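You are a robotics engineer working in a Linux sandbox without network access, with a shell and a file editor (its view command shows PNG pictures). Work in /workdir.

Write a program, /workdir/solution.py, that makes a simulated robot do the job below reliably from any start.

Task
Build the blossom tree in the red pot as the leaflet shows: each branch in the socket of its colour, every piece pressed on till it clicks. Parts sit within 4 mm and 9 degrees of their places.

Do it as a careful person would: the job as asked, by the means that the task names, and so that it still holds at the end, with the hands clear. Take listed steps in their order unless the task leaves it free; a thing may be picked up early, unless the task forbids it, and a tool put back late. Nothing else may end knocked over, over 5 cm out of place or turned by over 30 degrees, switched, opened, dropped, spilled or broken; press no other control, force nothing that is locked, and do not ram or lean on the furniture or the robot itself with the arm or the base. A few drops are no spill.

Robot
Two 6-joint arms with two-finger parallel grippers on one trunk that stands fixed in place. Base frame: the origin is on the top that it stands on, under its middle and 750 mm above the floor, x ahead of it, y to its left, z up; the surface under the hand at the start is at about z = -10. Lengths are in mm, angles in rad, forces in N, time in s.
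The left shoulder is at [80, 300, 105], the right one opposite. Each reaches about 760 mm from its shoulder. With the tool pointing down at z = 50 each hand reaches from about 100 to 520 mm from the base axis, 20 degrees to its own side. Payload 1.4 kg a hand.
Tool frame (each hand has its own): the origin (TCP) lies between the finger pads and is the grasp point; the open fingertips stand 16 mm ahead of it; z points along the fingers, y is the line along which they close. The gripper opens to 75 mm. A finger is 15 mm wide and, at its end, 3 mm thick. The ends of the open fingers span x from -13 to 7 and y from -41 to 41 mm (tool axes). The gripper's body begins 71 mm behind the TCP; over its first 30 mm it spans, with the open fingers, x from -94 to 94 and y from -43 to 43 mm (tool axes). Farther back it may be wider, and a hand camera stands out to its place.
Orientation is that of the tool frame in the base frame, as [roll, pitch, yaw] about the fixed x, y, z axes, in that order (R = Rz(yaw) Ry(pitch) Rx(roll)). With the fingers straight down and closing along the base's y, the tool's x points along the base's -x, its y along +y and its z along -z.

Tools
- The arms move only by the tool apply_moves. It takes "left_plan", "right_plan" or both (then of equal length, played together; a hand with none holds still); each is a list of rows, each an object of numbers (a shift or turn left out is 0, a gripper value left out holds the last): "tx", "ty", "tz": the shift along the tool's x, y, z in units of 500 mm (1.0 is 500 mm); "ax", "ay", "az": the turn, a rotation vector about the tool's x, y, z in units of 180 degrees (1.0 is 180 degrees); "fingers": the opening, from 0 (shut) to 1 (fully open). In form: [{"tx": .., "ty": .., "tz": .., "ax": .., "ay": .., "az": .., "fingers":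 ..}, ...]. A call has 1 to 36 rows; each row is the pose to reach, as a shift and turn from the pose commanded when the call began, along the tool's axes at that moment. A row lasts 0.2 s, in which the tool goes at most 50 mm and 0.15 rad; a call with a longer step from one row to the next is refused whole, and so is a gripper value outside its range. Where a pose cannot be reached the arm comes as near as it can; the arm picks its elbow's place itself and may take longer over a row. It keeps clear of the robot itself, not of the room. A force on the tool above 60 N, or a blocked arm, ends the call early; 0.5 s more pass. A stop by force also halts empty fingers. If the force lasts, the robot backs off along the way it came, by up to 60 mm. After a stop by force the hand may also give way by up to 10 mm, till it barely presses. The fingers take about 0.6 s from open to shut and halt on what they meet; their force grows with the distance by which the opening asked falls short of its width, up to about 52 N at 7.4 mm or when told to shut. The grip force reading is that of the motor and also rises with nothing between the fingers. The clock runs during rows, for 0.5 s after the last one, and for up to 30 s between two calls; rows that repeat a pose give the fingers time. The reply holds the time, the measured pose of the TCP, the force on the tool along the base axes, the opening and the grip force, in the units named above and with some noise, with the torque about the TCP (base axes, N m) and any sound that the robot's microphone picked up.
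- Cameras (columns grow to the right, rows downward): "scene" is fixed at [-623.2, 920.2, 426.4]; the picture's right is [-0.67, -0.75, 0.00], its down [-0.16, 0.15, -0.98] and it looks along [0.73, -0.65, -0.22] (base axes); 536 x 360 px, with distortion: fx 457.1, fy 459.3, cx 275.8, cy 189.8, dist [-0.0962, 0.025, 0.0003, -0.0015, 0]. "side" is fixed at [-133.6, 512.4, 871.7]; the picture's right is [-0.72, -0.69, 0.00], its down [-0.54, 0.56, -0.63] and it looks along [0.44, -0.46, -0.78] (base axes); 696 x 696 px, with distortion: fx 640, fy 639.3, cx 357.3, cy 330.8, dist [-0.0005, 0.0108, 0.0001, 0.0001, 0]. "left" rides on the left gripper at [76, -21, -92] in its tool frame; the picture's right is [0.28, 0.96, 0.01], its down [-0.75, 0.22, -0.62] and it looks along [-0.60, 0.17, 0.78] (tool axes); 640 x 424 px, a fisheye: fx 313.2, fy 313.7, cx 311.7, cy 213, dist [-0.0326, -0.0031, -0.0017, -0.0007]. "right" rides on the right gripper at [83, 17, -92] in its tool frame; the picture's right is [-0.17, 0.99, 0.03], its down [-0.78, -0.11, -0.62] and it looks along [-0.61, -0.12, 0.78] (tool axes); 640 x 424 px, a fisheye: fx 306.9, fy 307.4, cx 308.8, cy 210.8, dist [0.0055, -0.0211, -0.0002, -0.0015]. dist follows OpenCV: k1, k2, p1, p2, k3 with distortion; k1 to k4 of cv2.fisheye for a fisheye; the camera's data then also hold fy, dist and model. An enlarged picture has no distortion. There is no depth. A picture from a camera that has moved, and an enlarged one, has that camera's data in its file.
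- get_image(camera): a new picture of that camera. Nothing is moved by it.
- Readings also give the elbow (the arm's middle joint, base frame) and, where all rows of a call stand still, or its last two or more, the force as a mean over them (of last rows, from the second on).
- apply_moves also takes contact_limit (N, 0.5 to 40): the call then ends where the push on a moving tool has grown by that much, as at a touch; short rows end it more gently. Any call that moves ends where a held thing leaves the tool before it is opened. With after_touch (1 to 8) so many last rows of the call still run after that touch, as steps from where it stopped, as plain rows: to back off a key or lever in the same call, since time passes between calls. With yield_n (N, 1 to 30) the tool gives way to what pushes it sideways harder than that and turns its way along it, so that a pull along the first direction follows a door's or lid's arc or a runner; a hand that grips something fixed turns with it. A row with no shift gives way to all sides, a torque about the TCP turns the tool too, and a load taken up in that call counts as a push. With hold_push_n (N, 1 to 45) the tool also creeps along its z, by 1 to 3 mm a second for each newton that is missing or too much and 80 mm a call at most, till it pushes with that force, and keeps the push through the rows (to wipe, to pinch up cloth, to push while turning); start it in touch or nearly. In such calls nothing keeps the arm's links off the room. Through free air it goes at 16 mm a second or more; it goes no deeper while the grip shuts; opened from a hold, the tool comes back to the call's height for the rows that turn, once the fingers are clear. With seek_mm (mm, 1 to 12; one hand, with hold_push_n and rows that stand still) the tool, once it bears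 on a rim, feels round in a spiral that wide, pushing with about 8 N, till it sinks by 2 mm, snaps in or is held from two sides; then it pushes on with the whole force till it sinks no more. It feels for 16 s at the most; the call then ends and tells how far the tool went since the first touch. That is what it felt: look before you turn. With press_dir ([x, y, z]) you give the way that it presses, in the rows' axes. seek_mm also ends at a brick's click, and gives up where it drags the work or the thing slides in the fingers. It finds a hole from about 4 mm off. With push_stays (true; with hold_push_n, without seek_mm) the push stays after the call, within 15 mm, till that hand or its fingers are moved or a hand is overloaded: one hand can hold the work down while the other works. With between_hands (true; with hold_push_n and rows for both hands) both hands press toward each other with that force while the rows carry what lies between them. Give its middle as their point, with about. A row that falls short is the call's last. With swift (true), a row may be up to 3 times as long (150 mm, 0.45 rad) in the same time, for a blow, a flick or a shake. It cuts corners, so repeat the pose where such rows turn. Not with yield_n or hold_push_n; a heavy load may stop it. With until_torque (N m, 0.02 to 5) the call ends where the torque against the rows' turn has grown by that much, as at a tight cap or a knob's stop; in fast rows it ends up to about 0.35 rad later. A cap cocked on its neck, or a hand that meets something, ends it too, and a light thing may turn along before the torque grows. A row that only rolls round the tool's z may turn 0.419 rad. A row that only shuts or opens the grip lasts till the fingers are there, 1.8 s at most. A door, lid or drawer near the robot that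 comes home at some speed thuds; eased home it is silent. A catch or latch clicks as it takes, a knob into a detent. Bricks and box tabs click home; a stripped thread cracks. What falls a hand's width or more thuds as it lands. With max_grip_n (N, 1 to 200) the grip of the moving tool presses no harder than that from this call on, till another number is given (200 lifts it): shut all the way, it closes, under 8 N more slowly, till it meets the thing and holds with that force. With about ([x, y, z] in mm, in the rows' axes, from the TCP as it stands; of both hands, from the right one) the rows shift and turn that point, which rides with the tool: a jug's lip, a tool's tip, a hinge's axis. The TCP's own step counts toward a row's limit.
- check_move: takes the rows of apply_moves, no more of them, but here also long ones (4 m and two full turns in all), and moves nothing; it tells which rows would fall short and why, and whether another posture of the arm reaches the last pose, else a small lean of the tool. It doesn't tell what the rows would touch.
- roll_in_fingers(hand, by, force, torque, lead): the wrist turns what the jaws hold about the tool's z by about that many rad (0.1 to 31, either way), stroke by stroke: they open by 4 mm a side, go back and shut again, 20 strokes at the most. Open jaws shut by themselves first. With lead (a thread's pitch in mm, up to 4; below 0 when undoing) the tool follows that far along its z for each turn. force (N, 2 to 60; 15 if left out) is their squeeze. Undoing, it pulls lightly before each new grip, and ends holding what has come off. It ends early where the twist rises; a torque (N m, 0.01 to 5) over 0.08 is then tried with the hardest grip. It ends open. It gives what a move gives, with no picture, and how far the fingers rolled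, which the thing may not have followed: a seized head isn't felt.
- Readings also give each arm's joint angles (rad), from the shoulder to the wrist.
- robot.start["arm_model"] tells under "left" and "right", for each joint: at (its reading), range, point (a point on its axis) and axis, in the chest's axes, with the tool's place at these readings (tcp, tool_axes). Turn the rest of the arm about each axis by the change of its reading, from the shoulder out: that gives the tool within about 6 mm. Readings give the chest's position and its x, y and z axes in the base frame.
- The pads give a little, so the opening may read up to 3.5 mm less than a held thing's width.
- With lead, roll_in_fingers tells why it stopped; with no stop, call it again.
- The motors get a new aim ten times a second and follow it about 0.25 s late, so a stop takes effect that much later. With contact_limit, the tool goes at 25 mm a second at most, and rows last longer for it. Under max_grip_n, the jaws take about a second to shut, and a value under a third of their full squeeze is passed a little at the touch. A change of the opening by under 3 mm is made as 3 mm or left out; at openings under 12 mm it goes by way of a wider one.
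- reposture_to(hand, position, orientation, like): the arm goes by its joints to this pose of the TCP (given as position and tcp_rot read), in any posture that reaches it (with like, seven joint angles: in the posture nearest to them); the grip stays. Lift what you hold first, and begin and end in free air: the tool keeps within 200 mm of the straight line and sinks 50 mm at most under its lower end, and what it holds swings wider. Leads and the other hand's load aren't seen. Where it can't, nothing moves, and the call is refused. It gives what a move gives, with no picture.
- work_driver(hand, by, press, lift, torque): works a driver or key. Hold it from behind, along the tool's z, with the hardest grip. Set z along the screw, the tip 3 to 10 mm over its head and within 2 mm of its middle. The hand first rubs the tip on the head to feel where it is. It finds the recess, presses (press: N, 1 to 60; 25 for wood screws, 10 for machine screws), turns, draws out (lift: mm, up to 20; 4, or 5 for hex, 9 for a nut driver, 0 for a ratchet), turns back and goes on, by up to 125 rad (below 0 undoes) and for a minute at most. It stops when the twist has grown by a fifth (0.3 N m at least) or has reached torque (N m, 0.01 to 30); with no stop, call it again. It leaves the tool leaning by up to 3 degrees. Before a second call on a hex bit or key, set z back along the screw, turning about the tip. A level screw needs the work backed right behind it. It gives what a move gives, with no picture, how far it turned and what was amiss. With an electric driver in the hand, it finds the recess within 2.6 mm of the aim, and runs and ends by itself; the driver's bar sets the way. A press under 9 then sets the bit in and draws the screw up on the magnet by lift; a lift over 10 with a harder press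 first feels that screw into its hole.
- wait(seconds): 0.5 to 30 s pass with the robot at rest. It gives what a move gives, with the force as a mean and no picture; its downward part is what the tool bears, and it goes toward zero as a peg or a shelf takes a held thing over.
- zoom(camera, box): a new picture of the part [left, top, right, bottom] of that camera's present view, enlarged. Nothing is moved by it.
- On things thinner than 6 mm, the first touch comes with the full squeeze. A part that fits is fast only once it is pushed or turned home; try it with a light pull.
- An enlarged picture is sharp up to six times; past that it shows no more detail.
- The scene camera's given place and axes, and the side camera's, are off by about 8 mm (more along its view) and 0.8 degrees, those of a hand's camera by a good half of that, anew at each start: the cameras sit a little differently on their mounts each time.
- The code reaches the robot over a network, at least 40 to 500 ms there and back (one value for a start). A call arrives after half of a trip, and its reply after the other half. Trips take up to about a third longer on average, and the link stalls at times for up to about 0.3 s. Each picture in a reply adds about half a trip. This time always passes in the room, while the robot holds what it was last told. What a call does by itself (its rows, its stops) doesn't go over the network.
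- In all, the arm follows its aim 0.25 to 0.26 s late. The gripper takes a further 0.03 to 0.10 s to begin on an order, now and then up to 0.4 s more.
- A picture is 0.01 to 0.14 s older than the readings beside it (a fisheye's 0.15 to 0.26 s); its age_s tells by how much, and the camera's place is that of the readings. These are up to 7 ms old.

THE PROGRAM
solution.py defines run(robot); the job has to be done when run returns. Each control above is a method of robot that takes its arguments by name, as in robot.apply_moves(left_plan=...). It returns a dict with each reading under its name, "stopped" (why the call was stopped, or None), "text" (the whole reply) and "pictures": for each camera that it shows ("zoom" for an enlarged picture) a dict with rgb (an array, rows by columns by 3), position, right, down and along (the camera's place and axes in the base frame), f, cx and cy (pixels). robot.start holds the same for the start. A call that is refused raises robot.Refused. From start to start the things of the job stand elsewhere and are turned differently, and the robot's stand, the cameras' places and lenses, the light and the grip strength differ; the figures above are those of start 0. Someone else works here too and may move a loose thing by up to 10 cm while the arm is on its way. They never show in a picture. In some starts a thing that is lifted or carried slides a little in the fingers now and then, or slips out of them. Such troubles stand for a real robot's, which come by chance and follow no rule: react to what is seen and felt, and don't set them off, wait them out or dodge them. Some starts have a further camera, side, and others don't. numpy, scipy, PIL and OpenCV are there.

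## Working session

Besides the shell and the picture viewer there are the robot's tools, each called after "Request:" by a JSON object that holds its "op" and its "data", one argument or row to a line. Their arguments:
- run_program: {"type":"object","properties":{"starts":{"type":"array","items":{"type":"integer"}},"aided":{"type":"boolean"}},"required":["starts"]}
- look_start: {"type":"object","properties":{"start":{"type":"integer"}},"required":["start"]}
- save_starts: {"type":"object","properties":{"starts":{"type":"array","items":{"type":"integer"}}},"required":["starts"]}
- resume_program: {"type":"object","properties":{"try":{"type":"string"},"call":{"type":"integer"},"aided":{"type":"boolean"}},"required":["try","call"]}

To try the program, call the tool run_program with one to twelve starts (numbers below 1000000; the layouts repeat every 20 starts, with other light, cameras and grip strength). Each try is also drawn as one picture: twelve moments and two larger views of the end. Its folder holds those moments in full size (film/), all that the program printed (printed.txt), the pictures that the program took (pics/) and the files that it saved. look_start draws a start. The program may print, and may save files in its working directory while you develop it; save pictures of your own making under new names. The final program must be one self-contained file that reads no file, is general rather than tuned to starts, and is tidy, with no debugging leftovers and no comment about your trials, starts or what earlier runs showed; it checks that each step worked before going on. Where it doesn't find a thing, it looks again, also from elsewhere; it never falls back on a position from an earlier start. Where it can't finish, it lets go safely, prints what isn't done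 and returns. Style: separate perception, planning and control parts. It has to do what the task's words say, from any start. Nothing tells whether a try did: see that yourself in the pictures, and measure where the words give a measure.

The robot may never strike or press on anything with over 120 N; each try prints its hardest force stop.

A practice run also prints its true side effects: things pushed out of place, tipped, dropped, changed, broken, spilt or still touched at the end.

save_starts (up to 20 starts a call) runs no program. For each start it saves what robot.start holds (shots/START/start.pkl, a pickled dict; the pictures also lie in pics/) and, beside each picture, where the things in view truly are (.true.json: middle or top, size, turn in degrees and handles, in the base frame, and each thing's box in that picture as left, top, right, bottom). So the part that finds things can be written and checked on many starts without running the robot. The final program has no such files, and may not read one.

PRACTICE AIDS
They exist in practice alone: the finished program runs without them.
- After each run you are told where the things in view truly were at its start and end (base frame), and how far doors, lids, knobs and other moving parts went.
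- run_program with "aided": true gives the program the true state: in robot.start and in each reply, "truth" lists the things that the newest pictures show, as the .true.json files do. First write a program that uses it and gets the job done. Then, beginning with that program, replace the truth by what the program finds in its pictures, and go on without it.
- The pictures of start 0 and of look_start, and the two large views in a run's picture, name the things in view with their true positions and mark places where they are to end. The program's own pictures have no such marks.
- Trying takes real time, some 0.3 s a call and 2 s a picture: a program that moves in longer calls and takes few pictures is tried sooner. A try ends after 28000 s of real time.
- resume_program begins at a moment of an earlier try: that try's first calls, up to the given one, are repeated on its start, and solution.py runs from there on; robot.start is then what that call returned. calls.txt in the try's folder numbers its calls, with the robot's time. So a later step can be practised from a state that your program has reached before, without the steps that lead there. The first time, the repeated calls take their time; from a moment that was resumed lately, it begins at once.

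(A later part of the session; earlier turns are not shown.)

```bash
cd /workdir; ls; ls src dev; wc -l src/*.py dev/*.py; cat src/00_geometry.py
```

```text
dev
pics
runs
shots
solution.py
src
start0
view
dev:
__pycache__
ba0.pkl
br0.pkl
br1.pkl
br2.pkl
build.py
core.py
dbg.py
e1.py
e2.py
ed.py
edge0.py
explore.py
f1.py
f2.py
f3.py
f4.py
f5.py
fake.py
fitn.py
g1.py
kin0.py
leaf.py
lib0.py
m.py
mont.py
p1.py
t1.py
t2.py
t3.py
t4.py
t5.py
t6.py
t7.py
t8.py
t9.py
tr.py
u1.py
u2.py
u3.py

src:
00_geometry.py
10_robot.py
20_kit.py
30_perception.py
40_planning.py
50_control.py
60_job.py
    99 src/00_geometry.py
   124 src/10_robot.py
   174 src/20_kit.py
   517 src/30_perception.py
   160 src/40_planning.py
   135 src/50_control.py
   168 src/60_job.py
     6 dev/build.py
  1389 dev/core.py
    75 dev/dbg.py
    25 dev/e1.py
    27 dev/e2.py
     8 dev/ed.py
   140 dev/edge0.py
    22 dev/explore.py
    26 dev/f1.py
     5 dev/f2.py
    21 dev/f3.py
     8 dev/f4.py
    28 dev/f5.py
    21 dev/fake.py
    36 dev/fitn.py
    18 dev/g1.py
    20 dev/kin0.py
    15 dev/leaf.py
   131 dev/lib0.py
    17 dev/m.py
    14 dev/mont.py
    59 dev/p1.py
    10 dev/t1.py
    18 dev/t2.py
    64 dev/t3.py
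    40 dev/t4.py
    22 dev/t5.py
     6 dev/t6.py
    16 dev/t7.py
    11 dev/t8.py
    32 dev/t9.py
    12 dev/tr.py
    20 dev/u1.py
    16 dev/u2.py
    19 dev/u3.py
  3774 total
"""Builds the blossom tree in the red pot.

Parts of this file: geometry, the robot's and the kit's shapes, perception, planning, control
and the job itself.  Lengths are in mm, angles in rad and forces in N.
"""
import cv2
import numpy as np
from scipy.interpolate import CubicSpline
from scipy.linalg import block_diag
from scipy.spatial.distance import cdist
from scipy.spatial.transform import Rotation

# ======================================================================================
# Geometry
# ======================================================================================

DEG = np.pi / 180
X, Y, Z = np.eye(3)
norm = np.linalg.norm


def turn(vector):
    return Rotation.from_rotvec(vector).as_matrix()


def turn_vector(matrix):
    return Rotation.from_matrix(matrix[..., :3, :3]).as_rotvec()


def skew(v):
    return np.array([[0, -v[2], v[1]], [v[2], 0, -v[0]], [-v[1], v[0], 0]])


def about(axis, angle):
    """Rotation matrices about a unit axis, for one angle or many."""
    k, angle = skew(axis), np.asarray(angle, float)[..., None, None]
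    return np.eye(3) + np.sin(angle) * k + (1 - np.cos(angle)) * (k @ k)


def pose(rotation=np.eye(3), at=(0, 0, 0)):
    at = np.asarray(at, float)
    out = np.zeros(np.broadcast_shapes(rotation.shape[:-2], at.shape[:-1]) + (4, 4))
    out[..., :3, :3], out[..., :3, 3], out[..., 3, 3] = rotation, at, 1
    return out


def upright(at, yaw=0.0):
    return pose(about(Z, yaw), at)


def small_pose(step):
    return pose(turn(step[3:]), step[:3])


def inverse(frame):
    return pose(frame[:3, :3].T, -frame[:3, :3].T @ frame[:3, 3])


def carry(frame, points):
    """Points given in a frame (or in each of many), in the axes that the frame is given in."""
    if frame.ndim == 2:
        return np.asarray(points) @ frame[:3, :3].T + frame[:3, 3]
    return points @ frame[..., :3, :3].swapaxes(-1, -2) + frame[..., None, :3, 3]


def raised(frame, height):
    return pose(at=np.multiply.outer(height, Z)) @ frame


def adjoint(frame):
    """Takes a small motion (shift, turn) in a frame's own axes to the outer axes."""
    out = np.zeros((6, 6))
    out[:3, :3] = out[3:, 3:] = frame[:3, :3]
    out[:3, 3:] = skew(frame[:3, 3]) @ frame[:3, :3]
    return out


def between(start, end, shares):
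    """Poses on the straight way from start to end."""
    shares = np.asarray(shares, float)[:, None]
    spin = turn(shares * turn_vector(end[:3, :3] @ start[:3, :3].T))
    return pose(spin @ start[:3, :3], start[:3, 3] + shares * (end - start)[:3, 3])


def yaw_of(frame):
    return np.arctan2(frame[1, 0], frame[0, 0])


def lean_of(frame):
    return np.arccos(np.clip(frame[2, 2], -1, 1))


def unit(v):
    return v / norm(v, axis=-1, keepdims=True)


def ring(count, phase=0.0):
    angles = phase + np.arange(count) * 2 * np.pi / count
    return np.c_[np.cos(angles), np.sin(angles), np.zeros(count)]
```

```bash
cd /workdir; cat src/10_robot.py src/20_kit.py
```

```text
# ======================================================================================
# The robot's shape
# ======================================================================================

SHOULDERS = {"left": np.array([60, 300, 105.1]), "right": np.array([60, -300, 105.1])}
JOINT_AXES = np.array([Z, Y, Y, Y, Z, X])
JOINT_POINTS = np.array([[0, 0, 0], [20, 0, 0], [20, 0, 264], [265, 0, 324], [339, 0, 324],
                         [339, 0, 324.0]])
TOOL_AT_ZERO = pose(about(Y, np.pi / 2), [505.3, 0, 280])
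JOINT_LOW = np.array([-2.58, -1.535, -1.33, -1.535, -1.535, -2.059])
JOINT_HIGH = np.array([2.58, 2.059, 1.483, 1.535, 1.535, 2.059])
JOINT_STIFFNESS = np.array([80, 80, 80, 10, 10, 10]) * 1000.0  # N mm / rad
JOINT_FRICTION = np.array([0.24, 0.3, 0.2, 0.15, 0.15, 0.15]) * DEG  # as a lag behind the aim
SWING_BACKLASH = 0.12 * DEG
LINK_MASSES = [(1, 1.4, [20, 0, 132]), (2, 1.0, [140, 0, 315]), (3, 0.45, [320, 0, 350]),
               (4, 0.4, [370, 0, 324]), (5, 0.7, [420, 0, 315])]
FULL_OPENING = 75.0


def links(joints):
    """How each link has moved from the zero posture, in the shoulder's frame."""
    out, frame = [], np.eye(4)
    for i, (axis, point) in enumerate(zip(JOINT_AXES, JOINT_POINTS)):
        rotation = about(axis, joints[..., i])
        frame = frame @ pose(rotation, point - rotation @ point)
        out.append(frame)
    return out


def tool_pose(joints):
    return links(joints)[-1] @ TOOL_AT_ZERO


def joint_twists(joints):
    """The motion that a turn of each joint causes, as columns, about the shoulder's origin."""
    return np.array([adjoint(frame) @ np.r_[np.cross(point, axis), axis]
                     for frame, axis, point in zip(links(joints), JOINT_AXES, JOINT_POINTS)]).T


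def joint_torques(joints, point, force):
    return joint_twists(joints).T @ np.r_[force, np.cross(point, force)]


def weight_torques(joints):
    """What the arm's own weight puts on each joint, in N m."""
    frames, twists, out = links(joints), joint_twists(joints), np.zeros(6)
    for link, mass, centre in LINK_MASSES:
        force = -9.81e-3 * mass * Z
        load = np.r_[force, np.cross(carry(frames[link], centre), force)]
        out[:link + 1] += (twists.T @ load)[:link + 1]
    return out


def joints_for(tool):
    """Elbow-up joint angles for tool poses in the shoulder's frame; NaN where out of reach."""
    wrist = tool[..., :3, 3] + tool[..., :3, :3] @ np.array([-44, 0, -166.3])
    swing = np.arctan2(wrist[..., 1], wrist[..., 0])
    m = about(Z, -swing) @ tool[..., :3, :3] @ TOOL_AT_ZERO[:3, :3].T
    pitch = np.arctan2(-m[..., 2, 0], m[..., 0, 0])
    out = np.hypot(wrist[..., 0], wrist[..., 1]) - 74 * np.cos(pitch) - 20
    up = wrist[..., 2] + 74 * np.sin(pitch)
    upper, fore, span = 264, np.hypot(245, 60), np.hypot(out, up)
    with np.errstate(invalid="ignore"):
        rise = np.arctan2(up, out) + np.arccos((upper**2 + span**2 - fore**2) / (2 * upper * span))
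    shoulder = np.pi / 2 - rise
    elbow = (np.arctan2(60, 245) - shoulder
             - np.arctan2(up - upper * np.sin(rise), out - upper * np.cos(rise)))
    return np.stack([swing, shoulder, elbow, pitch - shoulder - elbow,
                     np.arcsin(np.clip(m[..., 1, 0], -1, 1)),
                     np.arctan2(-m[..., 1, 2], m[..., 1, 1])], -1)


def joint_room(joints):
    """Distance to the nearest joint limit; negative beyond it or out of reach."""
    return np.nan_to_num(np.minimum(joints - JOINT_LOW, JOINT_HIGH - joints).min(-1), nan=-1)


def tool_turn(heading, tilt, roll=0.0):
    """Fingers down, then tilted to point towards the heading and rolled about it."""
    return about(Z, heading) @ about(X, roll) @ about(Y, -tilt) @ np.diag([-1.0, 1, -1])


def ball_row(start, end, count):
    """Balls (x, y, z, radius) from one to another."""
    return np.linspace(start, end, count)


LINK_BALLS = [
    ball_row([0, 0, -80, 60], [15, 0, 0, 62], 3),
    ball_row([20, 0, 45, 48], [20, 0, 264, 48], 7),
    np.vstack([[[20, 0, 264, 58], [60, 0, 310, 52]],
               ball_row([100, 0, 324, 42], [265, 0, 324, 44], 6)]),
    ball_row([300, 0, 350, 44], [339, 0, 380, 46], 2),
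    ball_row([339, 0, 324, 44], [390, 0, 324, 38], 3),
]
# Sections of a finger: z, front x, back x, thickness.
FINGER_SECTIONS = np.array([[15.8, 7, -4.2, 2.7], [-11, 7, -26.8, 7.5], [-41, 7, -56, 18],
                            [-72, 7, -94, 26]])
FINGERTIP = np.array([1.4, 0, 15.8])


def finger_solids(opening):
    solids = []
    for side in (1, -1):
        rims = [np.array([[x, side * (opening / 2 + y), z] for x in (front, back)
                          for y in (0, thick)]) for z, front, back, thick in FINGER_SECTIONS]
        solids += [(colour, np.vstack(rims[i:i + 2]))
                   for i, colour in enumerate(("finger", "robot", "robot"))]
    return solids


def hand_balls(opening, camera_at):
    """Balls that cover the fingers, the gripper's body and the camera, in the tool's frame."""
    rows = []
    for z in (14.5, 11.5, 8, 4, -1, -7, -14, -22, -32, -44, -60):
        front, back, thick = (np.interp(-z, -FINGER_SECTIONS[:, 0], FINGER_SECTIONS[:, i])
                              for i in (1, 2, 3))
        r, count = thick / 2, int((front - back) / (1.3 * thick)) + 1
        for y in (opening / 2 + r, -opening / 2 - r):
            rows.append(ball_row([front - r, y, z, 1.15 * r], [back + r, y, z, 1.15 * r], count))
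    rows += [ball_row([x, -32, -86, 20], [x, 32, -86, 20], 4) for x in (-10, -44, -78)]
    lens = np.r_[camera_at + [8, 0, -8], 20]
    rows += [ball_row([5, 0, -105, 12], lens - [12, 0, 5, 7], 5), [lens]]
    return np.vstack(rows)
# ======================================================================================
# The kit's shapes, at nominal size; the true size is one common factor that is measured
# ======================================================================================

# How each material looks: hue and its tolerance (degrees), least and most saturation, least and
# most brightness.
HUES = {
    "bark": (18, 16, 0.25, 0.6, 0, 115), "pin": (72, 16, 0.35, 0.85, 50, 999),
    "red": (358, 17, 0.45, 1, 0, 999), "blue": (222, 22, 0.45, 1, 0, 999),
    "green": (130, 24, 0.42, 1, 0, 999), "white": (0, 180, 0, 0.14, 110, 999),
    "stem": (95, 28, 0.42, 1, 0, 130), "petal": (46, 13, 0.72, 1, 0, 999),
    "leaf": (112, 26, 0.45, 1, 0, 999), "dark": (25, 40, 0, 0.5, 0, 90),
    "finger": (0, 180, 0, 0.15, 0, 90),
}
MATERIALS = list(HUES) + ["robot", "plain"]  # the last two only hide what lies behind them
PLAIN = MATERIALS.index("plain")


class Shape:
    """Convex solids for the cameras, balls and boxes for the planner, and colour probes.

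    A probe (point, material, weight) tells what a search should or should not see at a point.
    """

    def __init__(self, solids, balls=(), boxes=(), probes=()):
        self.materials = np.array([MATERIALS.index(material) for material, _ in solids])
        self.points = np.vstack([points for _, points in solids])
        self.starts = np.cumsum([0] + [len(points) for _, points in solids])
        self.centre = (self.points.min(0) + self.points.max(0)) / 2
        self.size = 2 * norm(self.points - self.centre, axis=1).max()
        self.balls = np.vstack(balls) if len(balls) else np.zeros((0, 4))
        self.boxes, self.probes = list(boxes), list(probes)


def lathe(profile, at=(0, 0, 0)):
    return np.vstack([1.008 * r * ring(20) + z * Z for r, z in profile]) + at


def block(levels, frame=np.eye(4)):
    return carry(frame, [[i * x, j * y, z] for x, y, z in levels for i in (1, -1) for j in (1, -1)])


def oval(levels, count=72):
    rim = ring(count)
    rim /= (abs(rim) ** 3.94).sum(1, keepdims=True) ** (1 / 3.94)
    return np.vstack([rim * [x, y, 0] + z * Z for x, y, z in levels])


def box(low, high):
    """A box for the planner: its middle's frame and its half sizes."""
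    return pose(at=np.add(low, high) / 2), np.subtract(high, low) / 2


def limb(knots, pieces, material="bark"):
    """Solids and balls of a bent limb through knots (x, y, z, radius)."""
    curve = CubicSpline(np.linspace(0, 1, len(knots)), knots)
    shares = np.linspace(0, 1, pieces + 1)
    along = unit(curve(shares, 1)[:, :3])
    u = unit(np.cross(along, np.cross(along[0], along[-1] + [0.013, 0.017, 0.01])))
    rims = [c[:3] + 1.008 * c[3] * ring(20) @ np.array([a, b, Z])
            for c, a, b in zip(curve(shares), u, np.cross(along, u))]
    return ([(material, np.vstack(rims[i:i + 2])) for i in range(pieces)],
            curve(np.linspace(0, 1, 2 * pieces)))


PIN_HEIGHT = 8.8


def twig(knots, pin, end_radius, pieces=6):
    """A limb that ends in a collar with an upright pin."""
    solids, balls = limb(np.vstack([knots, [*(pin - 4.5 * Z), end_radius]]), pieces)
    solids += [("pin", lathe([(1.95, 0), (1.95, 6.4), (1.56, 7.8), (0.88, PIN_HEIGHT)], pin)),
               ("bark", lathe([(4.0, -4.5), (4.45, -1.6), (4.45, 0)], pin))]
    probes = [(b[:3], "bark", 0.3) for b in balls[1::2]] + [(pin + 4 * Z, "pin", 1.0)]
    return solids, np.vstack([balls, [*(pin - 2 * Z), 5], [*(pin + 6 * Z), 3]]), probes


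BRANCH_LENGTHS = {"red": 100.6, "blue": 95.7, "white": 88.75, "green": 82.9}
BRANCH_PINS = {"tip": (100, 0, 38.6), "left": (48.8, 26.5, 44.7), "right": (49.5, -27.6, 32.7)}
BRANCH_LIMBS = {
    "tip": [(6.25, -0.25, 9.5, 5.07), (16.7, 1.84, 11.0, 5.25), (35.6, 1.55, 12.7, 4.58),
            (58, -3.1, 13.1, 4.32), (84, -0.7, 16.85, 3.78)],
    "left": [(29.1, 2.9, 12.9, 4.04), (42.9, 19.6, 22.9, 3.47)],
    "right": [(29.7, 0.6, 12.3, 3.96), (43.4, -19.25, 11.1, 3.51)],
}
BRANCH_PEG, BRANCH_CUBE_TOP, BRANCH_IN_RACK = 15.0, 14.7, 20.5


def branch_pin(colour, name):
    return np.multiply(BRANCH_PINS[name], [BRANCH_LENGTHS[colour] / 100, 1, 1])


def branch_shape(colour):
    """The origin is under the middle of the coloured cube; x runs outwards along the limb."""
    stretch = np.array([BRANCH_LENGTHS[colour] / 100, 1, 1, 1])
    solids = [(colour, block([(6.74, 6.44, 0), (6.74, 6.44, 12.4), (4.5, 4.2, BRANCH_CUBE_TOP)]))]
    balls = [[0, 0, 7, 9.5], ball_row([0, 0, -4, 5], [0, 0, 4 - BRANCH_PEG, 5], 2)]
    probes = [(3.5 * side + 9 * Z, colour, 1.0) for side in ring(4)]
    probes += [(20 * side + 7 * Z, colour, -0.3) for side in ring(6)]
    for name, knots in BRANCH_LIMBS.items():
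        part = twig(knots * stretch, branch_pin(colour, name), 3.18, 10 if name == "tip" else 6)
        solids, balls, probes = solids + part[0], balls + [part[1]], probes + part[2]
    probes += [(np.array([x, y, 14]) * stretch[:3], "bark", -0.5)
               for x in (14, 72, 84) for y in (-13, 13)]
    return Shape(solids, balls, probes=probes)


TRUNK_STEM = [(1.7, 6.4, 4.8, 10.1), (-1.35, -3.2, 26.7, 10.8), (-1.0, 0, 48.8, 9.5),
              (1.4, 3.0, 70.8, 8.5), (-2.3, -5.0, 92.7, 5.4)]
CROWN_PINS = {"left": np.array([-6.94, 23.97, 129.63]), "right": np.array([-4.3, -24.36, 117.88])}
CROWN_LIMBS = {"left": [(0.1, -0.16, 89.9, 5.5), (-4.7, 16.3, 108.1, 4.3)],
               "right": [(-0.1, -2.0, 89.1, 5.4), (-3.1, -17.9, 98.2, 4.4)]}
SOCKETS = {"red": upright((-15.04, -26.43, 37.32), -119.2 * DEG),
           "blue": upright((-12.27, 28.08, 47.09), 113.5 * DEG),
           "white": upright((22.02, -20.84, 62.86), -43.5 * DEG),
           "green": upright((23.21, 19.98, 72.6), 40.4 * DEG)}
TRUNK_PEG, TRUNK_IN_STAND = 19.8, 23.6


def trunk_shape():
    """The origin is under the middle of the foot; the axes are those of the pot."""
    solids, stem = limb(TRUNK_STEM, 10)
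    solids.append(("bark", lathe([(15, 0), (11.2, 16)], -0.3 * X)))
    balls = [stem, np.c_[9 * ring(8) + 4 * Z, np.full(8, 6)],
             ball_row([0, 0, -5, 8], [0, 0, 6 - TRUNK_PEG, 8], 2)]
    probes = [(b[:3], "bark", 0.3) for b in stem[::2]]
    for name, knots in CROWN_LIMBS.items():
        part = twig(knots, CROWN_PINS[name], 2.84)
        solids, balls, probes = solids + part[0], balls + [part[1]], probes + part[2]
    for colour, seat in SOCKETS.items():
        x, y, z = seat[:3, 3]
        solids.append((colour, block([(7.5, 6.6, -17.6), (8.1, 7.15, -16.6), (8.1, 7.15, -0.7),
                                      (7.4, 6.5, 0)], seat)))
        stub = limb([(0.2 * x, 0.2 * y, z - 30, 5.5), (0.6 * x, 0.6 * y, z - 27, 5),
                     (x, y, z - 21, 4)], 3, "plain")
        solids += stub[0]
        balls += [stub[1], [x, y, z - 9, 11.5]]
        probes += [(seat[:3, 3] - 7 * Z + 4 * side, colour, 0.5) for side in ring(4)]
    return Shape(solids, balls, probes=probes)


POT_HEIGHT = 44.4


def pot_shape():
    """The origin is on top of the socket; the front, with the yellow mark, faces along -x."""
    solids = [("red", oval([(62, 83.6, -1.2), (62.9, 84.74, -2.55), (62.3, 84.6, -7.8)])),
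              ("plain", oval([(59.8, 82.9, -6.6), (49.25, 66.6, -POT_HEIGHT)])),
              ("dark", block([(10.4, 12.3, -3.8), (10.4, 12.3, -0.4), (10, 11.9, 0)]))]
    probes = [(p, "red", 1.0) for p in oval([(57, 79, 0)], 24)]
    probes += [(p, "red", -0.7) for p in oval([(71, 93, 0)], 24)]
    probes += [(p, "red", -0.4) for p in oval([(38, 58, 0), (20, 30, 0)], 12)]
    return Shape(solids, boxes=[box((-62, -84, -POT_HEIGHT), (62, 84, 1))], probes=probes)


# Rings of five petals: distance and height of a petal's middle, half its length, its slope, and
# the turn of the ring.
PETAL_RINGS = [(8.2, 13.65, 7.6, 0.5, 0.0), (6.6, 16.25, 8.05, 0.7, 36 * DEG)]
PETALS = {"blossom": ("petal", 6.55), "sprig": ("leaf", 3.8)}  # material and half width
FLOWER_STEM = [(4.22, 0), (4.54, 6.35), (6.75, 11)]
FLOWER_HEAD, FLOWER_HEIGHT, BOARD_HEIGHT = 17.5, 22.5, 10.0


def flower_shape(kind):
    """The origin is under the middle of the stem."""
    material, width = PETALS[kind]
    solids = [("stem", lathe(FLOWER_STEM[i:i + 2])) for i in range(len(FLOWER_STEM) - 1)]
    solids.append((material, lathe([(5, 12), (3.5, 19)])))
    for out, up, length, slope, phase in PETAL_RINGS:
        petal = np.vstack([ring(12) * [length, width, 0] + z * Z for z in (-0.26, 0.26)])
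        petal = carry(pose(about(Y, -slope), (out, 0, up)), petal)
        solids += [(material, petal @ about(Z, phase + k * 72 * DEG).T) for k in range(5)]
    balls = [[0, 0, 4.5, 5], [0, 0, 14, 8], np.c_[10.5 * ring(10) + FLOWER_HEAD * Z, np.full(10, 5)]]
    return Shape(solids, balls)
```

```bash
cd /workdir; cat src/30_perception.py
```

```text
# ======================================================================================
# Perception: one Kalman filter holds the errors of both arms and the poses of all things.
# It is fed by the outlines of the things in the pictures of the hands' cameras.
# ======================================================================================


class Belief:
    """What is known of the arms and the things, with the covariance of its errors."""

    def __init__(self):
        self.cov = np.zeros((0, 0))
        self.scale, self.scale_index = 1.0, self.reserve([0.05]).start
        self.table, self.table_index = -5.0, self.reserve([6.0]).start
        self.arms, self.things, self.fixtures = [], [], []

    def reserve(self, spreads):
        old = len(self.cov)
        self.cov = np.pad(self.cov, (0, len(spreads)))
        self.cov[old:, old:] = np.diag(np.square(spreads))
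        return slice(old, len(self.cov))

    def loosen(self, index, spreads):
        self.cov[index, index] += np.diag(np.square(spreads))

    def fade(self, index, share):
        self.cov[index] *= share
        self.cov[:, index] *= share

    def nudge(self, step):
        self.scale += step[self.scale_index]
        self.table += step[self.table_index]
        for item in self.arms + self.things:
            item.nudge(step)

    def snapshot(self):
        state = dict(vars(self), cov=self.cov.copy(), things=list(self.things))
        return [(self, state)] + [(item, dict(vars(item))) for item in self.arms + self.things]

    def restore(self, snapshot):
        for item, state in snapshot:
            vars(item).update(state)
        self.cov, self.things = self.cov.copy(), list(self.things)

    def solve(self, rows, weight, pull, taken):
        """One step of an iterated update; gives the whole correction and the new covariance."""
        spread = self.cov @ rows.T
        gain = spread @ np.linalg.inv(np.eye(len(rows)) + weight @ rows @ spread)
        cov = self.cov - gain @ weight @ spread.T
        return gain @ (pull + weight @ rows @ taken), (cov + cov.T) / 2

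    def add(self, name, shape, frame, height):
        thing = Thing(self, name, shape)
        self.things.append(thing)
        thing.stand(frame, height)
        return thing


class Arm:
    """Where an arm and its camera truly are, given what its motors read."""

    SLACK = 0.09 * DEG

    def __init__(self, belief, side, mount, reading):
        self.belief, self.side, self.reading = belief, side, reading
        self.base, self.mount, self.opening = pose(at=SHOULDERS[side]), mount, FULL_OPENING
        self.offset, self.slack, self.gains = np.zeros(6), np.zeros(6), np.ones(3)
        self.sag = np.array([0, 0.08, 0.1, 0.35, 0.5, 0.5]) * DEG
        self.base_index = belief.reserve([10, 10, 10, DEG, DEG, DEG])
        self.mount_index = belief.reserve([3, 3, 7, 0.5 * DEG, 0.5 * DEG, 0.5 * DEG])
        self.offset_index = belief.reserve(np.array([1, 1, 1, 4, 3, 5]) * DEG)
        self.sag_index = belief.reserve(np.array([0, 0.06, 0.08, 0.3, 0.4, 0.4]) * DEG)
        self.slack_index = belief.reserve(np.full(6, self.SLACK))
        self.load = weight_torques(reading)

    def read(self, reading, opening):
        """Takes in new motor readings; the unexplained part of the error fades with motion."""
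        share = np.exp(-norm(reading - self.reading) / 0.3 - 0.03)
        self.belief.fade(self.slack_index, share)
        self.belief.loosen(self.slack_index, np.full(6, self.SLACK * np.sqrt(1 - share**2)))
        self.slack = self.slack * share
        self.reading, self.opening, self.load = reading, opening, weight_torques(reading)

    def nudge(self, step):
        self.base = self.base @ small_pose(step[self.base_index])
        self.mount = self.mount @ small_pose(step[self.mount_index])
        self.offset = self.offset + step[self.offset_index]
        self.sag = self.sag + step[self.sag_index]
        self.slack = self.slack + step[self.slack_index]

    def joints(self):
        return self.reading + self.offset + self.sag * self.load + self.slack

    def reading_for(self, joints):
        rough = joints - self.offset - self.slack
        return rough - self.sag * weight_torques(rough)

    def joints_for(self, tool):
        return joints_for(inverse(self.base) @ tool)

    def room(self, joints):
        return joint_room(joints - self.offset)

    def pose(self):
        return self.base @ tool_pose(self.joints())

    def camera(self):
        return self.pose() @ self.mount

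    def motion(self):
        """How the tool moves with each error of the belief."""
        out = np.zeros((6, len(self.belief.cov)))
        twists = adjoint(self.base) @ joint_twists(self.joints())
        out[:, self.base_index] = adjoint(self.base)
        out[:, self.offset_index] = out[:, self.slack_index] = twists
        out[:, self.sag_index] = twists * self.load
        return out

    def camera_motion(self):
        out = self.motion()
        out[:, self.mount_index] = adjoint(self.camera())
        return out


class Thing:
    """A part whose pose is kept relative to its holder: the room (None), an arm or a part."""

    def __init__(self, belief, name, shape):
        self.belief, self.name, self.shape = belief, name, shape
        self.holder, self.local, self.index = None, np.eye(4), belief.reserve(np.zeros(6))

    def nudge(self, step):
        self.local = self.local @ small_pose(step[self.index])

    def pose(self):
        return self.local if self.holder is None else self.holder.pose() @ self.local

    def point(self, nominal):
        return carry(self.pose(), self.belief.scale * np.asarray(nominal, float))

    def centre(self):
        return self.point(self.shape.centre)

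    def root(self):
        return self.holder.root() if isinstance(self.holder, Thing) else self

    def motion(self):
        size = (6, len(self.belief.cov))
        out = np.zeros(size) if self.holder is None else self.holder.motion()
        out[:, self.index] = adjoint(self.pose())
        return out

    def put(self, holder, local, spreads):
        self.holder, self.local = holder, local
        self.belief.fade(self.index, 0)
        self.belief.loosen(self.index, spreads)

    def stand(self, frame, height, shift=4.0, spin=4 * DEG):
        """Sets it upright at a nominal height over the table."""
        belief, up = self.belief, self.index.start + 2
        frame = raised(frame, belief.table + belief.scale * height - frame[2, 3])
        self.put(None, frame, [shift, shift, 0.5, 0.3 * DEG, 0.3 * DEG, spin])
        link = np.eye(len(belief.cov))
        link[up, belief.table_index], link[up, belief.scale_index] = 1, height
        belief.cov = link @ belief.cov @ link.T

    def hand_to(self, holder):
        """Changes the holder and keeps the pose."""
        frame, motion = self.pose(), self.motion()
        self.holder, self.local = holder, frame
        if holder is not None:
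            self.local, motion = inverse(holder.pose()) @ frame, motion - holder.motion()
        link = np.eye(len(self.belief.cov))
        link[self.index] = adjoint(inverse(frame)) @ motion
        self.belief.cov = link @ self.belief.cov @ link.T

    def move_to(self, local):
        """Takes another pose in its holder, as uncertain in the holder's axes as before."""
        link = np.eye(len(self.belief.cov))
        link[self.index, self.index] = adjoint(pose(local[:3, :3].T @ self.local[:3, :3]))
        self.local, self.belief.cov = local, link @ self.belief.cov @ link.T

    def loosen(self, shift, spin, frame=None):
        """Allows for an unknown small motion, in the axes of a frame (else its own)."""
        link = np.eye(6) if frame is None else adjoint(inverse(self.pose()) @ frame)
        link = link * np.r_[np.broadcast_to(shift, 3), np.broadcast_to(spin, 3)]
        self.belief.cov[self.index, self.index] += link @ link.T


class Picture:
    """An enlarged, undistorted picture of a hand's camera, with the arm's readings."""

    def __init__(self, data, arm, reading, opening):
        self.arm, self.reading, self.opening = arm, reading, opening
        self.rgb = cv2.GaussianBlur((data["rgb"] * arm.gains).astype(np.float32), (0, 0), 0.8)
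        self.focal = np.array([data["f"], data.get("fy", data["f"])])
        self.middle = np.array([data["cx"], data["cy"]])
        self.size = np.array(self.rgb.shape[1::-1])

    def project(self, points):
        return points[..., :2] / np.maximum(points[..., 2:], 1) * self.focal + self.middle

    def share_shown(self, thing):
        pixels = self.project(carry(inverse(self.arm.camera()), thing.point(thing.shape.points)))
        return np.mean(((pixels > 0) & (pixels < self.size)).all(1))


def grey_gains(rgb):
    """Channel gains that make the commonest tint, that of table and fingers, a middle grey."""
    pixels = np.asarray(rgb, float)[::16, ::16].reshape(-1, 3) + 1
    pixels = pixels[(pixels.max(1) < 250) & (pixels.min(1) > 0.45 * pixels.max(1))]
    tints = pixels / pixels.mean(1, keepdims=True)
    alike = cdist(tints, tints) < 0.07
    grey = alike[alike.sum(1).argmax()]
    return np.sqrt(130 / np.percentile(pixels[grey], 60)) / np.median(tints[grey], 0)


def sample(image, pixels):
    return cv2.remap(image, pixels.astype(np.float32), None, cv2.INTER_LINEAR,
                     borderMode=cv2.BORDER_REPLICATE)


def likeness(rgb, look):
    """From 0 to 1, how much colours look like a material."""
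    hue, saturation, value = cv2.split(cv2.cvtColor(rgb + 2, cv2.COLOR_RGB2HSV))
    middle, tolerance, pale, deep, dim, bright = np.moveaxis(np.asarray(look, np.float32), -1, 0)
    faults = [(abs((hue - middle + 180) % 360 - 180) - tolerance) / 12,
              np.maximum(pale - saturation, saturation - deep) / 0.14,
              np.maximum(dim - value, value - bright) / 40]
    return np.exp(-sum(np.maximum(fault, 0) ** 2 for fault in faults))


def contrast(change):
    grey = change.mean(-1)
    return np.sqrt(grey**2 + 3 * ((change - grey[..., None]) ** 2).sum(-1))


def edge_score(slope, inner, outer):
    """Rates an edge by its contrast and by the material's being on its inner side only."""
    return slope / (slope + 8) * (inner - 0.6 * np.minimum(inner, outer))


class Outline:
    """Visible points of the outline of a thing or of an arm's fingertips, in its own frame."""

    def __init__(self, owner, points, normals, materials):
        self.owner, self.points, self.normals, self.materials = owner, points, normals, materials
        self.hues = np.array(list(HUES.values()))[materials]

    def place(self, picture, to_camera):
        self.scale = self.owner.belief.scale if isinstance(self.owner, Thing) else 1.0
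        self.frame = to_camera @ self.owner.pose()
        self.seen = carry(self.frame, self.scale * self.points)
        self.pixels = picture.project(self.seen)
        self.per_mm = picture.focal[0] / np.median(self.seen[:, 2])


def paint(belief, picture):
    """Draws all solids from far to near; gives the map of their numbers and their outlines."""
    to_camera, solids = inverse(picture.arm.camera()), []
    items = [(thing, thing.shape, belief.scale) for thing in belief.things]
    items += [(arm, Shape(finger_solids(arm.opening)), 1.0) for arm in belief.arms]
    for owner, shape, scale in items:
        seen = carry(to_camera @ owner.pose(), scale * shape.points)
        pixels, starts = picture.project(seen).astype(np.float32), shape.starts[:-1]
        depths = norm(np.add.reduceat(seen, starts), axis=1) / np.diff(shape.starts)
        shown = ((np.minimum.reduceat(seen[:, 2], starts) > 5)
                 & (np.maximum.reduceat(pixels, starts) > 0).all(1)
                 & (np.minimum.reduceat(pixels, starts) < picture.size).all(1))
        for i in np.flatnonzero(shown):
            hull = starts[i] + cv2.convexHull(pixels[starts[i]:shape.starts[i + 1]],
                                              returnPoints=False)[:, 0]
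            solids.append((depths[i], owner, shape.materials[i],
                           np.c_[pixels[hull], np.c_[shape.points[hull], np.ones(len(hull))]
                                 / seen[hull, 2:]]))
    solids.sort(key=lambda solid: -solid[0])
    numbers = np.full(picture.rgb.shape[:2], -1, np.int32)
    for i, solid in enumerate(solids):
        cv2.fillConvexPoly(numbers, np.round(16 * solid[3][:, :2]).astype(np.int32), i, shift=4)
    return numbers, solids


def outlines(belief, picture, owners, spacing=4.0):
    """The outlines that the belief expects in a picture."""
    numbers, solids = paint(belief, picture)
    wanted = [i for i, solid in enumerate(solids) if solid[1] in owners and solid[2] < len(HUES)]
    if not wanted:
        return []
    begin = np.vstack([solids[i][3] for i in wanted])
    run = np.vstack([np.roll(solids[i][3], -1, 0) for i in wanted]) - begin
    lengths = norm(run[:, :2], axis=1) + 1e-9
    ends = np.cumsum(lengths)
    marks = np.arange(spacing / 2, ends[-1], spacing)
    edge = np.searchsorted(ends, marks)
    at = begin[edge] + run[edge] * (1 - (ends[edge] - marks) / lengths[edge])[:, None]
    inside = (at[:, :2] > 6).all(1) & (at[:, :2] < picture.size - 7).all(1)
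    at, edge = at[inside], edge[inside]
    normals = run[edge][:, [1, 0]] * [1, -1] / lengths[edge, None]
    number = np.repeat(wanted, [len(solids[i][3]) for i in wanted])[edge]
    materials = np.array([solid[2] for solid in solids] + [-1])

    def beside(distance):
        return numbers[tuple(np.round(at[:, :2] + distance * normals).astype(int).T[::-1])]

    free = beside(-1.2) == number
    for distance in (1.5, 4):
        behind = materials[beside(distance)]
        free &= (beside(distance) < number) & (behind != materials[number]) & (behind != PLAIN)
    out = []
    for owner in owners:
        own = free & np.array([solid[1] is owner for solid in solids])[number]
        if own.sum() >= 12:
            out.append(Outline(owner, at[own, 2:5] / at[own, 5:], normals[own],
                               materials[number[own]]))
    return out


def colour_share(belief, picture, thing, material):
    """How far the picture shows a material where the belief expects it on a thing."""
    numbers, solids = paint(belief, picture)
    own = [solid[1] is thing and MATERIALS[solid[2]] == material for solid in solids]
    pixels = picture.rgb[np.array(own + [False])[numbers]]
    return likeness(pixels[None], HUES[material]).mean() if len(pixels) > 20 else 0.0


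def find_edges(picture, outline, reach):
    """For each outline point: how far out along its normal the best edge lies, and its score."""
    steps = np.arange(-np.ceil(reach) - 3, np.ceil(reach) + 3.01, 0.5)
    normals = outline.normals[:, None]
    line = outline.pixels[:, None] + steps[:, None] * normals
    strip = np.mean([sample(picture.rgb, line + side * normals[..., ::-1] * [1, -1])
                     for side in (-1.5, 0, 1.5)], 0)
    slope, steps = contrast(strip[:, 8:-4] - strip[:, 4:-8]), steps[6:-6]
    like = likeness(strip, outline.hues[:, None])
    score = edge_score(slope, like[:, 2:-10], like[:, 10:-2]) * np.exp(-0.5 * (steps / reach) ** 2)
    score = score[:, 1:-1]
    score *= (slope[:, 1:-1] >= slope[:, :-2]) & (slope[:, 1:-1] > slope[:, 2:])
    rows, best = np.arange(len(score)), score.argmax(1)
    before, peak, after = (slope[rows, best + k] for k in range(3))
    fine = np.clip(0.5 * (before - after) / (before - 2 * peak + after - 1e-6), -0.5, 0.5)
    return steps[best + 1] + 0.5 * fine, score[rows, best]


def find_shift(picture, outline, reach):
    """The shift in the picture, within reach, at which the whole outline fits best; its score."""
    cell = max(1.0, reach / 30, 0.5 * outline.per_mm)
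    small = cv2.resize(picture.rgb, None, fx=1 / cell, fy=1 / cell, interpolation=cv2.INTER_AREA)
    span = int(np.ceil(reach / cell))
    chosen = slice(None, None, max(1, len(outline.pixels) // 120))
    pixels, normals = (outline.pixels[chosen] + 0.5) / cell - 0.5, outline.normals[chosen]

    def around(image, at):
        padded, (x, y) = np.pad(image, span + 4, mode="edge"), np.round(at).astype(int).T + 4
        return np.lib.stride_tricks.sliding_window_view(padded, (2 * span + 1,) * 2)[y, x]

    slope, inner, outer = np.zeros((3, len(pixels), 2 * span + 1, 2 * span + 1), np.float32)
    across, down = (cv2.Sobel(small, -1, *order, scale=0.25) for order in ((1, 0), (0, 1)))
    slopes = [contrast(np.float32(x) * across + np.float32(y) * down) for x, y, _ in ring(16)[:8]]
    bins = np.round(np.arctan2(normals[:, 1], normals[:, 0]) * 8 / np.pi) % 8
    for k in range(8):
        slope[bins == k] = around(np.maximum(slopes[k] - slopes[k - 4], 0) / 2, pixels[bins == k])
    for material in set(outline.materials[chosen]):
        like, own = likeness(small, HUES[MATERIALS[material]]), outline.materials[chosen] == material
        inner[own], outer[own] = (around(like, (pixels + d * normals)[own]) for d in (-1.5, 1.5))
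    shifts = np.stack(np.meshgrid(*[np.arange(-span, span + 1)] * 2), -1)
    total = edge_score(slope, inner, outer).mean(0) * (1 - 0.15 * (shifts**2).sum(2) / span**2)
    return cell * shifts.reshape(-1, 2)[total.argmax()], total.max()


def relative_rows(belief, picture, owner, camera_motion):
    """How an owner's pose against the camera, and its size, change with the belief's errors."""
    rows = np.zeros((7, len(belief.cov)))
    rows[:6] = adjoint(inverse(owner.pose())) @ (owner.motion() - camera_motion)
    rows[6, belief.scale_index] = isinstance(owner, Thing)
    return rows


def outline_rows(picture, outline):
    """How far each outline point moves along its normal with the owner's pose and size."""
    seen = outline.seen
    sideways = outline.normals * picture.focal / seen[:, 2:]
    slope = np.c_[sideways, -(sideways * seen[:, :2]).sum(1) / seen[:, 2]] @ outline.frame[:3, :3]
    return np.c_[slope, np.cross(outline.scale * outline.points, slope),
                 (slope * outline.points).sum(1)]


def evidence(outline, rows, misses, weights):
    """Condenses edge measurements, allowing for blur and for the shapes' own small errors."""
    rows = np.c_[rows, np.ones(len(rows))]
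    weight, pull = rows.T @ (rows * weights[:, None]), rows.T @ (weights * misses)
    blur = weight[:7, 7] / (weight[7, 7] + 1 / 0.4**2)
    weight, pull = weight[:7, :7] - np.outer(blur, weight[7, :7]), pull[:7] - blur * pull[7]
    centre = outline.scale * outline.points.mean(0)
    noise = np.zeros((7, 7))
    noise[:6, :6] = adjoint(pose(at=centre)) * ([0.06] * 3 + [0.15 * DEG] * 3)
    noise[:3, 6] = 0.004 * outline.seen.mean(0) @ outline.frame[:3, :3]
    soften = np.linalg.inv(np.eye(7) + weight @ noise @ noise.T)
    return soften @ weight, soften @ pull


def align(belief, picture, owners):
    """Fits the belief to a picture; gives for each owner the share of its outline that fits."""
    taken, cov, shares = np.zeros(len(belief.cov)), belief.cov, {}
    for stage, reach_mm in enumerate((None, 3.0, 2.0, 1.3, 0.8, 0.5)):
        if stage in (0, 1, 3):
            expected = outlines(belief, picture, owners)
        to_camera, motion = inverse(picture.arm.camera()), picture.arm.camera_motion()
        parts, shares = [], {}
        for outline in expected:
            outline.place(picture, to_camera)
            link, rows = relative_rows(belief, picture, outline.owner, motion), outline_rows(
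                picture, outline)
            doubt = np.sqrt(np.percentile((rows @ (link @ belief.cov @ link.T) * rows).sum(1), 90))
            if reach_mm is None:
                if doubt < outline.per_mm:
                    continue
                shift, _ = find_shift(picture, outline, min(3 * doubt, 200))
                misses = outline.normals @ shift
                weights = np.full(len(rows), 8 / len(rows) / outline.per_mm**2)
            else:
                reach = max(2.5, min(reach_mm * outline.per_mm * max(1, doubt / outline.per_mm / 6),
                                     3 * doubt + outline.per_mm))
                misses, scores = find_edges(picture, outline, reach)
                weights = ((scores > 0.08) * np.minimum(scores / 0.3, 1) / 2
                           / (1 + (misses / (0.4 * reach)) ** 2) ** 2 / max(1, reach / 4) ** 2)
                near = abs(misses) < max(1.2, 0.3 * outline.per_mm)
                shares[outline.owner] = np.mean((scores > 0.08) & near)
            parts.append((link, *evidence(outline, rows, misses, weights)))
        if parts:
            link, weights, pulls = zip(*parts)
            step, cov = belief.solve(np.vstack(link), block_diag(*weights), np.hstack(pulls), taken)
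            belief.nudge(step - taken)
            taken = step
    belief.cov = cov
    return shares


FITS = 0.4  # the share of an outline that has to lie on edges for a thing to count as seen


def observe(belief, picture, owners):
    """Takes in those of the owners that the picture bears out; gives their shares."""
    picture.arm.read(picture.reading, picture.opening)
    before = belief.snapshot()
    while owners:
        shares = align(belief, picture, owners)
        owners = [owner for owner, share in shares.items() if share >= FITS]
        if len(owners) == len(shares):
            return shares
        belief.restore(before)
    return {}


def locate(belief, picture, thing, guesses, reach_mm, companions=()):
    """Fits a thing from the likeliest of some guessed poses in its holder; gives its share."""
    picture.arm.read(picture.reading, picture.opening)
    before, to_camera, rated = belief.snapshot(), inverse(picture.arm.camera()), []
    for guess in guesses:
        thing.local = guess
        for outline in outlines(belief, picture, [thing]):
            outline.place(picture, to_camera)
            rated.append((find_shift(picture, outline, reach_mm * outline.per_mm)[1], guess))
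    best, result = 0.0, before
    for _, guess in sorted(rated, key=lambda pair: -pair[0])[:3]:
        belief.restore(before)
        thing.move_to(guess)
        share = observe(belief, picture, [thing, *companions]).get(thing, 0.0)
        if share > best + 0.02:
            best, result = share, belief.snapshot()
    belief.restore(result)
    return best


def sweep(belief, pictures, shape, height, area, yaws, sizes=(1.0,), cell=2.0, count=3):
    """Searches an area of the table for an upright shape; gives the best (score, pose) pairs."""
    margin = int(max(norm(p[:2]) for p, _, _ in shape.probes) * belief.scale * max(sizes) / cell) + 2
    xs, ys = (np.arange(low - margin * cell, high + margin * cell, cell) for low, high in area)
    grid = np.stack([*np.meshgrid(xs, ys, indexing="ij"), np.zeros((len(xs), len(ys)))], -1)
    floor, views, layers = belief.table + belief.scale * height, [], {}
    before = belief.snapshot()
    for picture in pictures:
        picture.arm.read(picture.reading, picture.opening)
        numbers, solids = paint(belief, picture)
        clear = np.array([isinstance(s[1], Thing) for s in solids] + [True], np.float32)[numbers]
        clear[[0, -1]] = clear[:, [0, -1]] = 0
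        views.append((picture, inverse(picture.arm.camera()), clear))
    belief.restore(before)

    def layer(material, z):
        if (material, z) not in layers:
            total, seen = 0, 0.3
            for picture, to_camera, clear in views:
                pixels = picture.project(carry(to_camera, grid + (floor + z) * Z))
                shown = sample(clear, pixels)
                total = total + shown * likeness(sample(picture.rgb, pixels), HUES[material]) ** 2
                seen = seen + shown
            layers[material, z] = cv2.GaussianBlur(total / seen, (0, 0), 0.7)
        return layers[material, z]

    rows, columns = len(xs) - 2 * margin, len(ys) - 2 * margin
    best, best_yaw = np.full((rows, columns), -np.inf), np.zeros((rows, columns))
    points = np.array([point for point, _, _ in shape.probes])
    for yaw in yaws:
        for size in sizes:
            score = np.zeros((rows, columns), np.float32)
            placed = belief.scale * size * points @ about(Z, yaw).T
            for (x, y, z), (_, material, weight) in zip(placed, shape.probes):
                i, j = margin + round(x / cell), margin + round(y / cell)
                score += weight * layer(material, 3 * round(z / 3))[i:i + rows, j:j + columns]
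            best_yaw[score > best] = yaw
            best = np.maximum(best, score)
    best /= sum(max(weight, 0) for _, _, weight in shape.probes)
    places, found = grid[margin:-margin, margin:-margin] + floor * Z, []
    for _ in range(count):
        peak = np.unravel_index(best.argmax(), best.shape)
        found.append((best[peak], upright(places[peak], best_yaw[peak])))
        best[norm(places - places[peak], axis=2) < 22] = -np.inf
    return found
```

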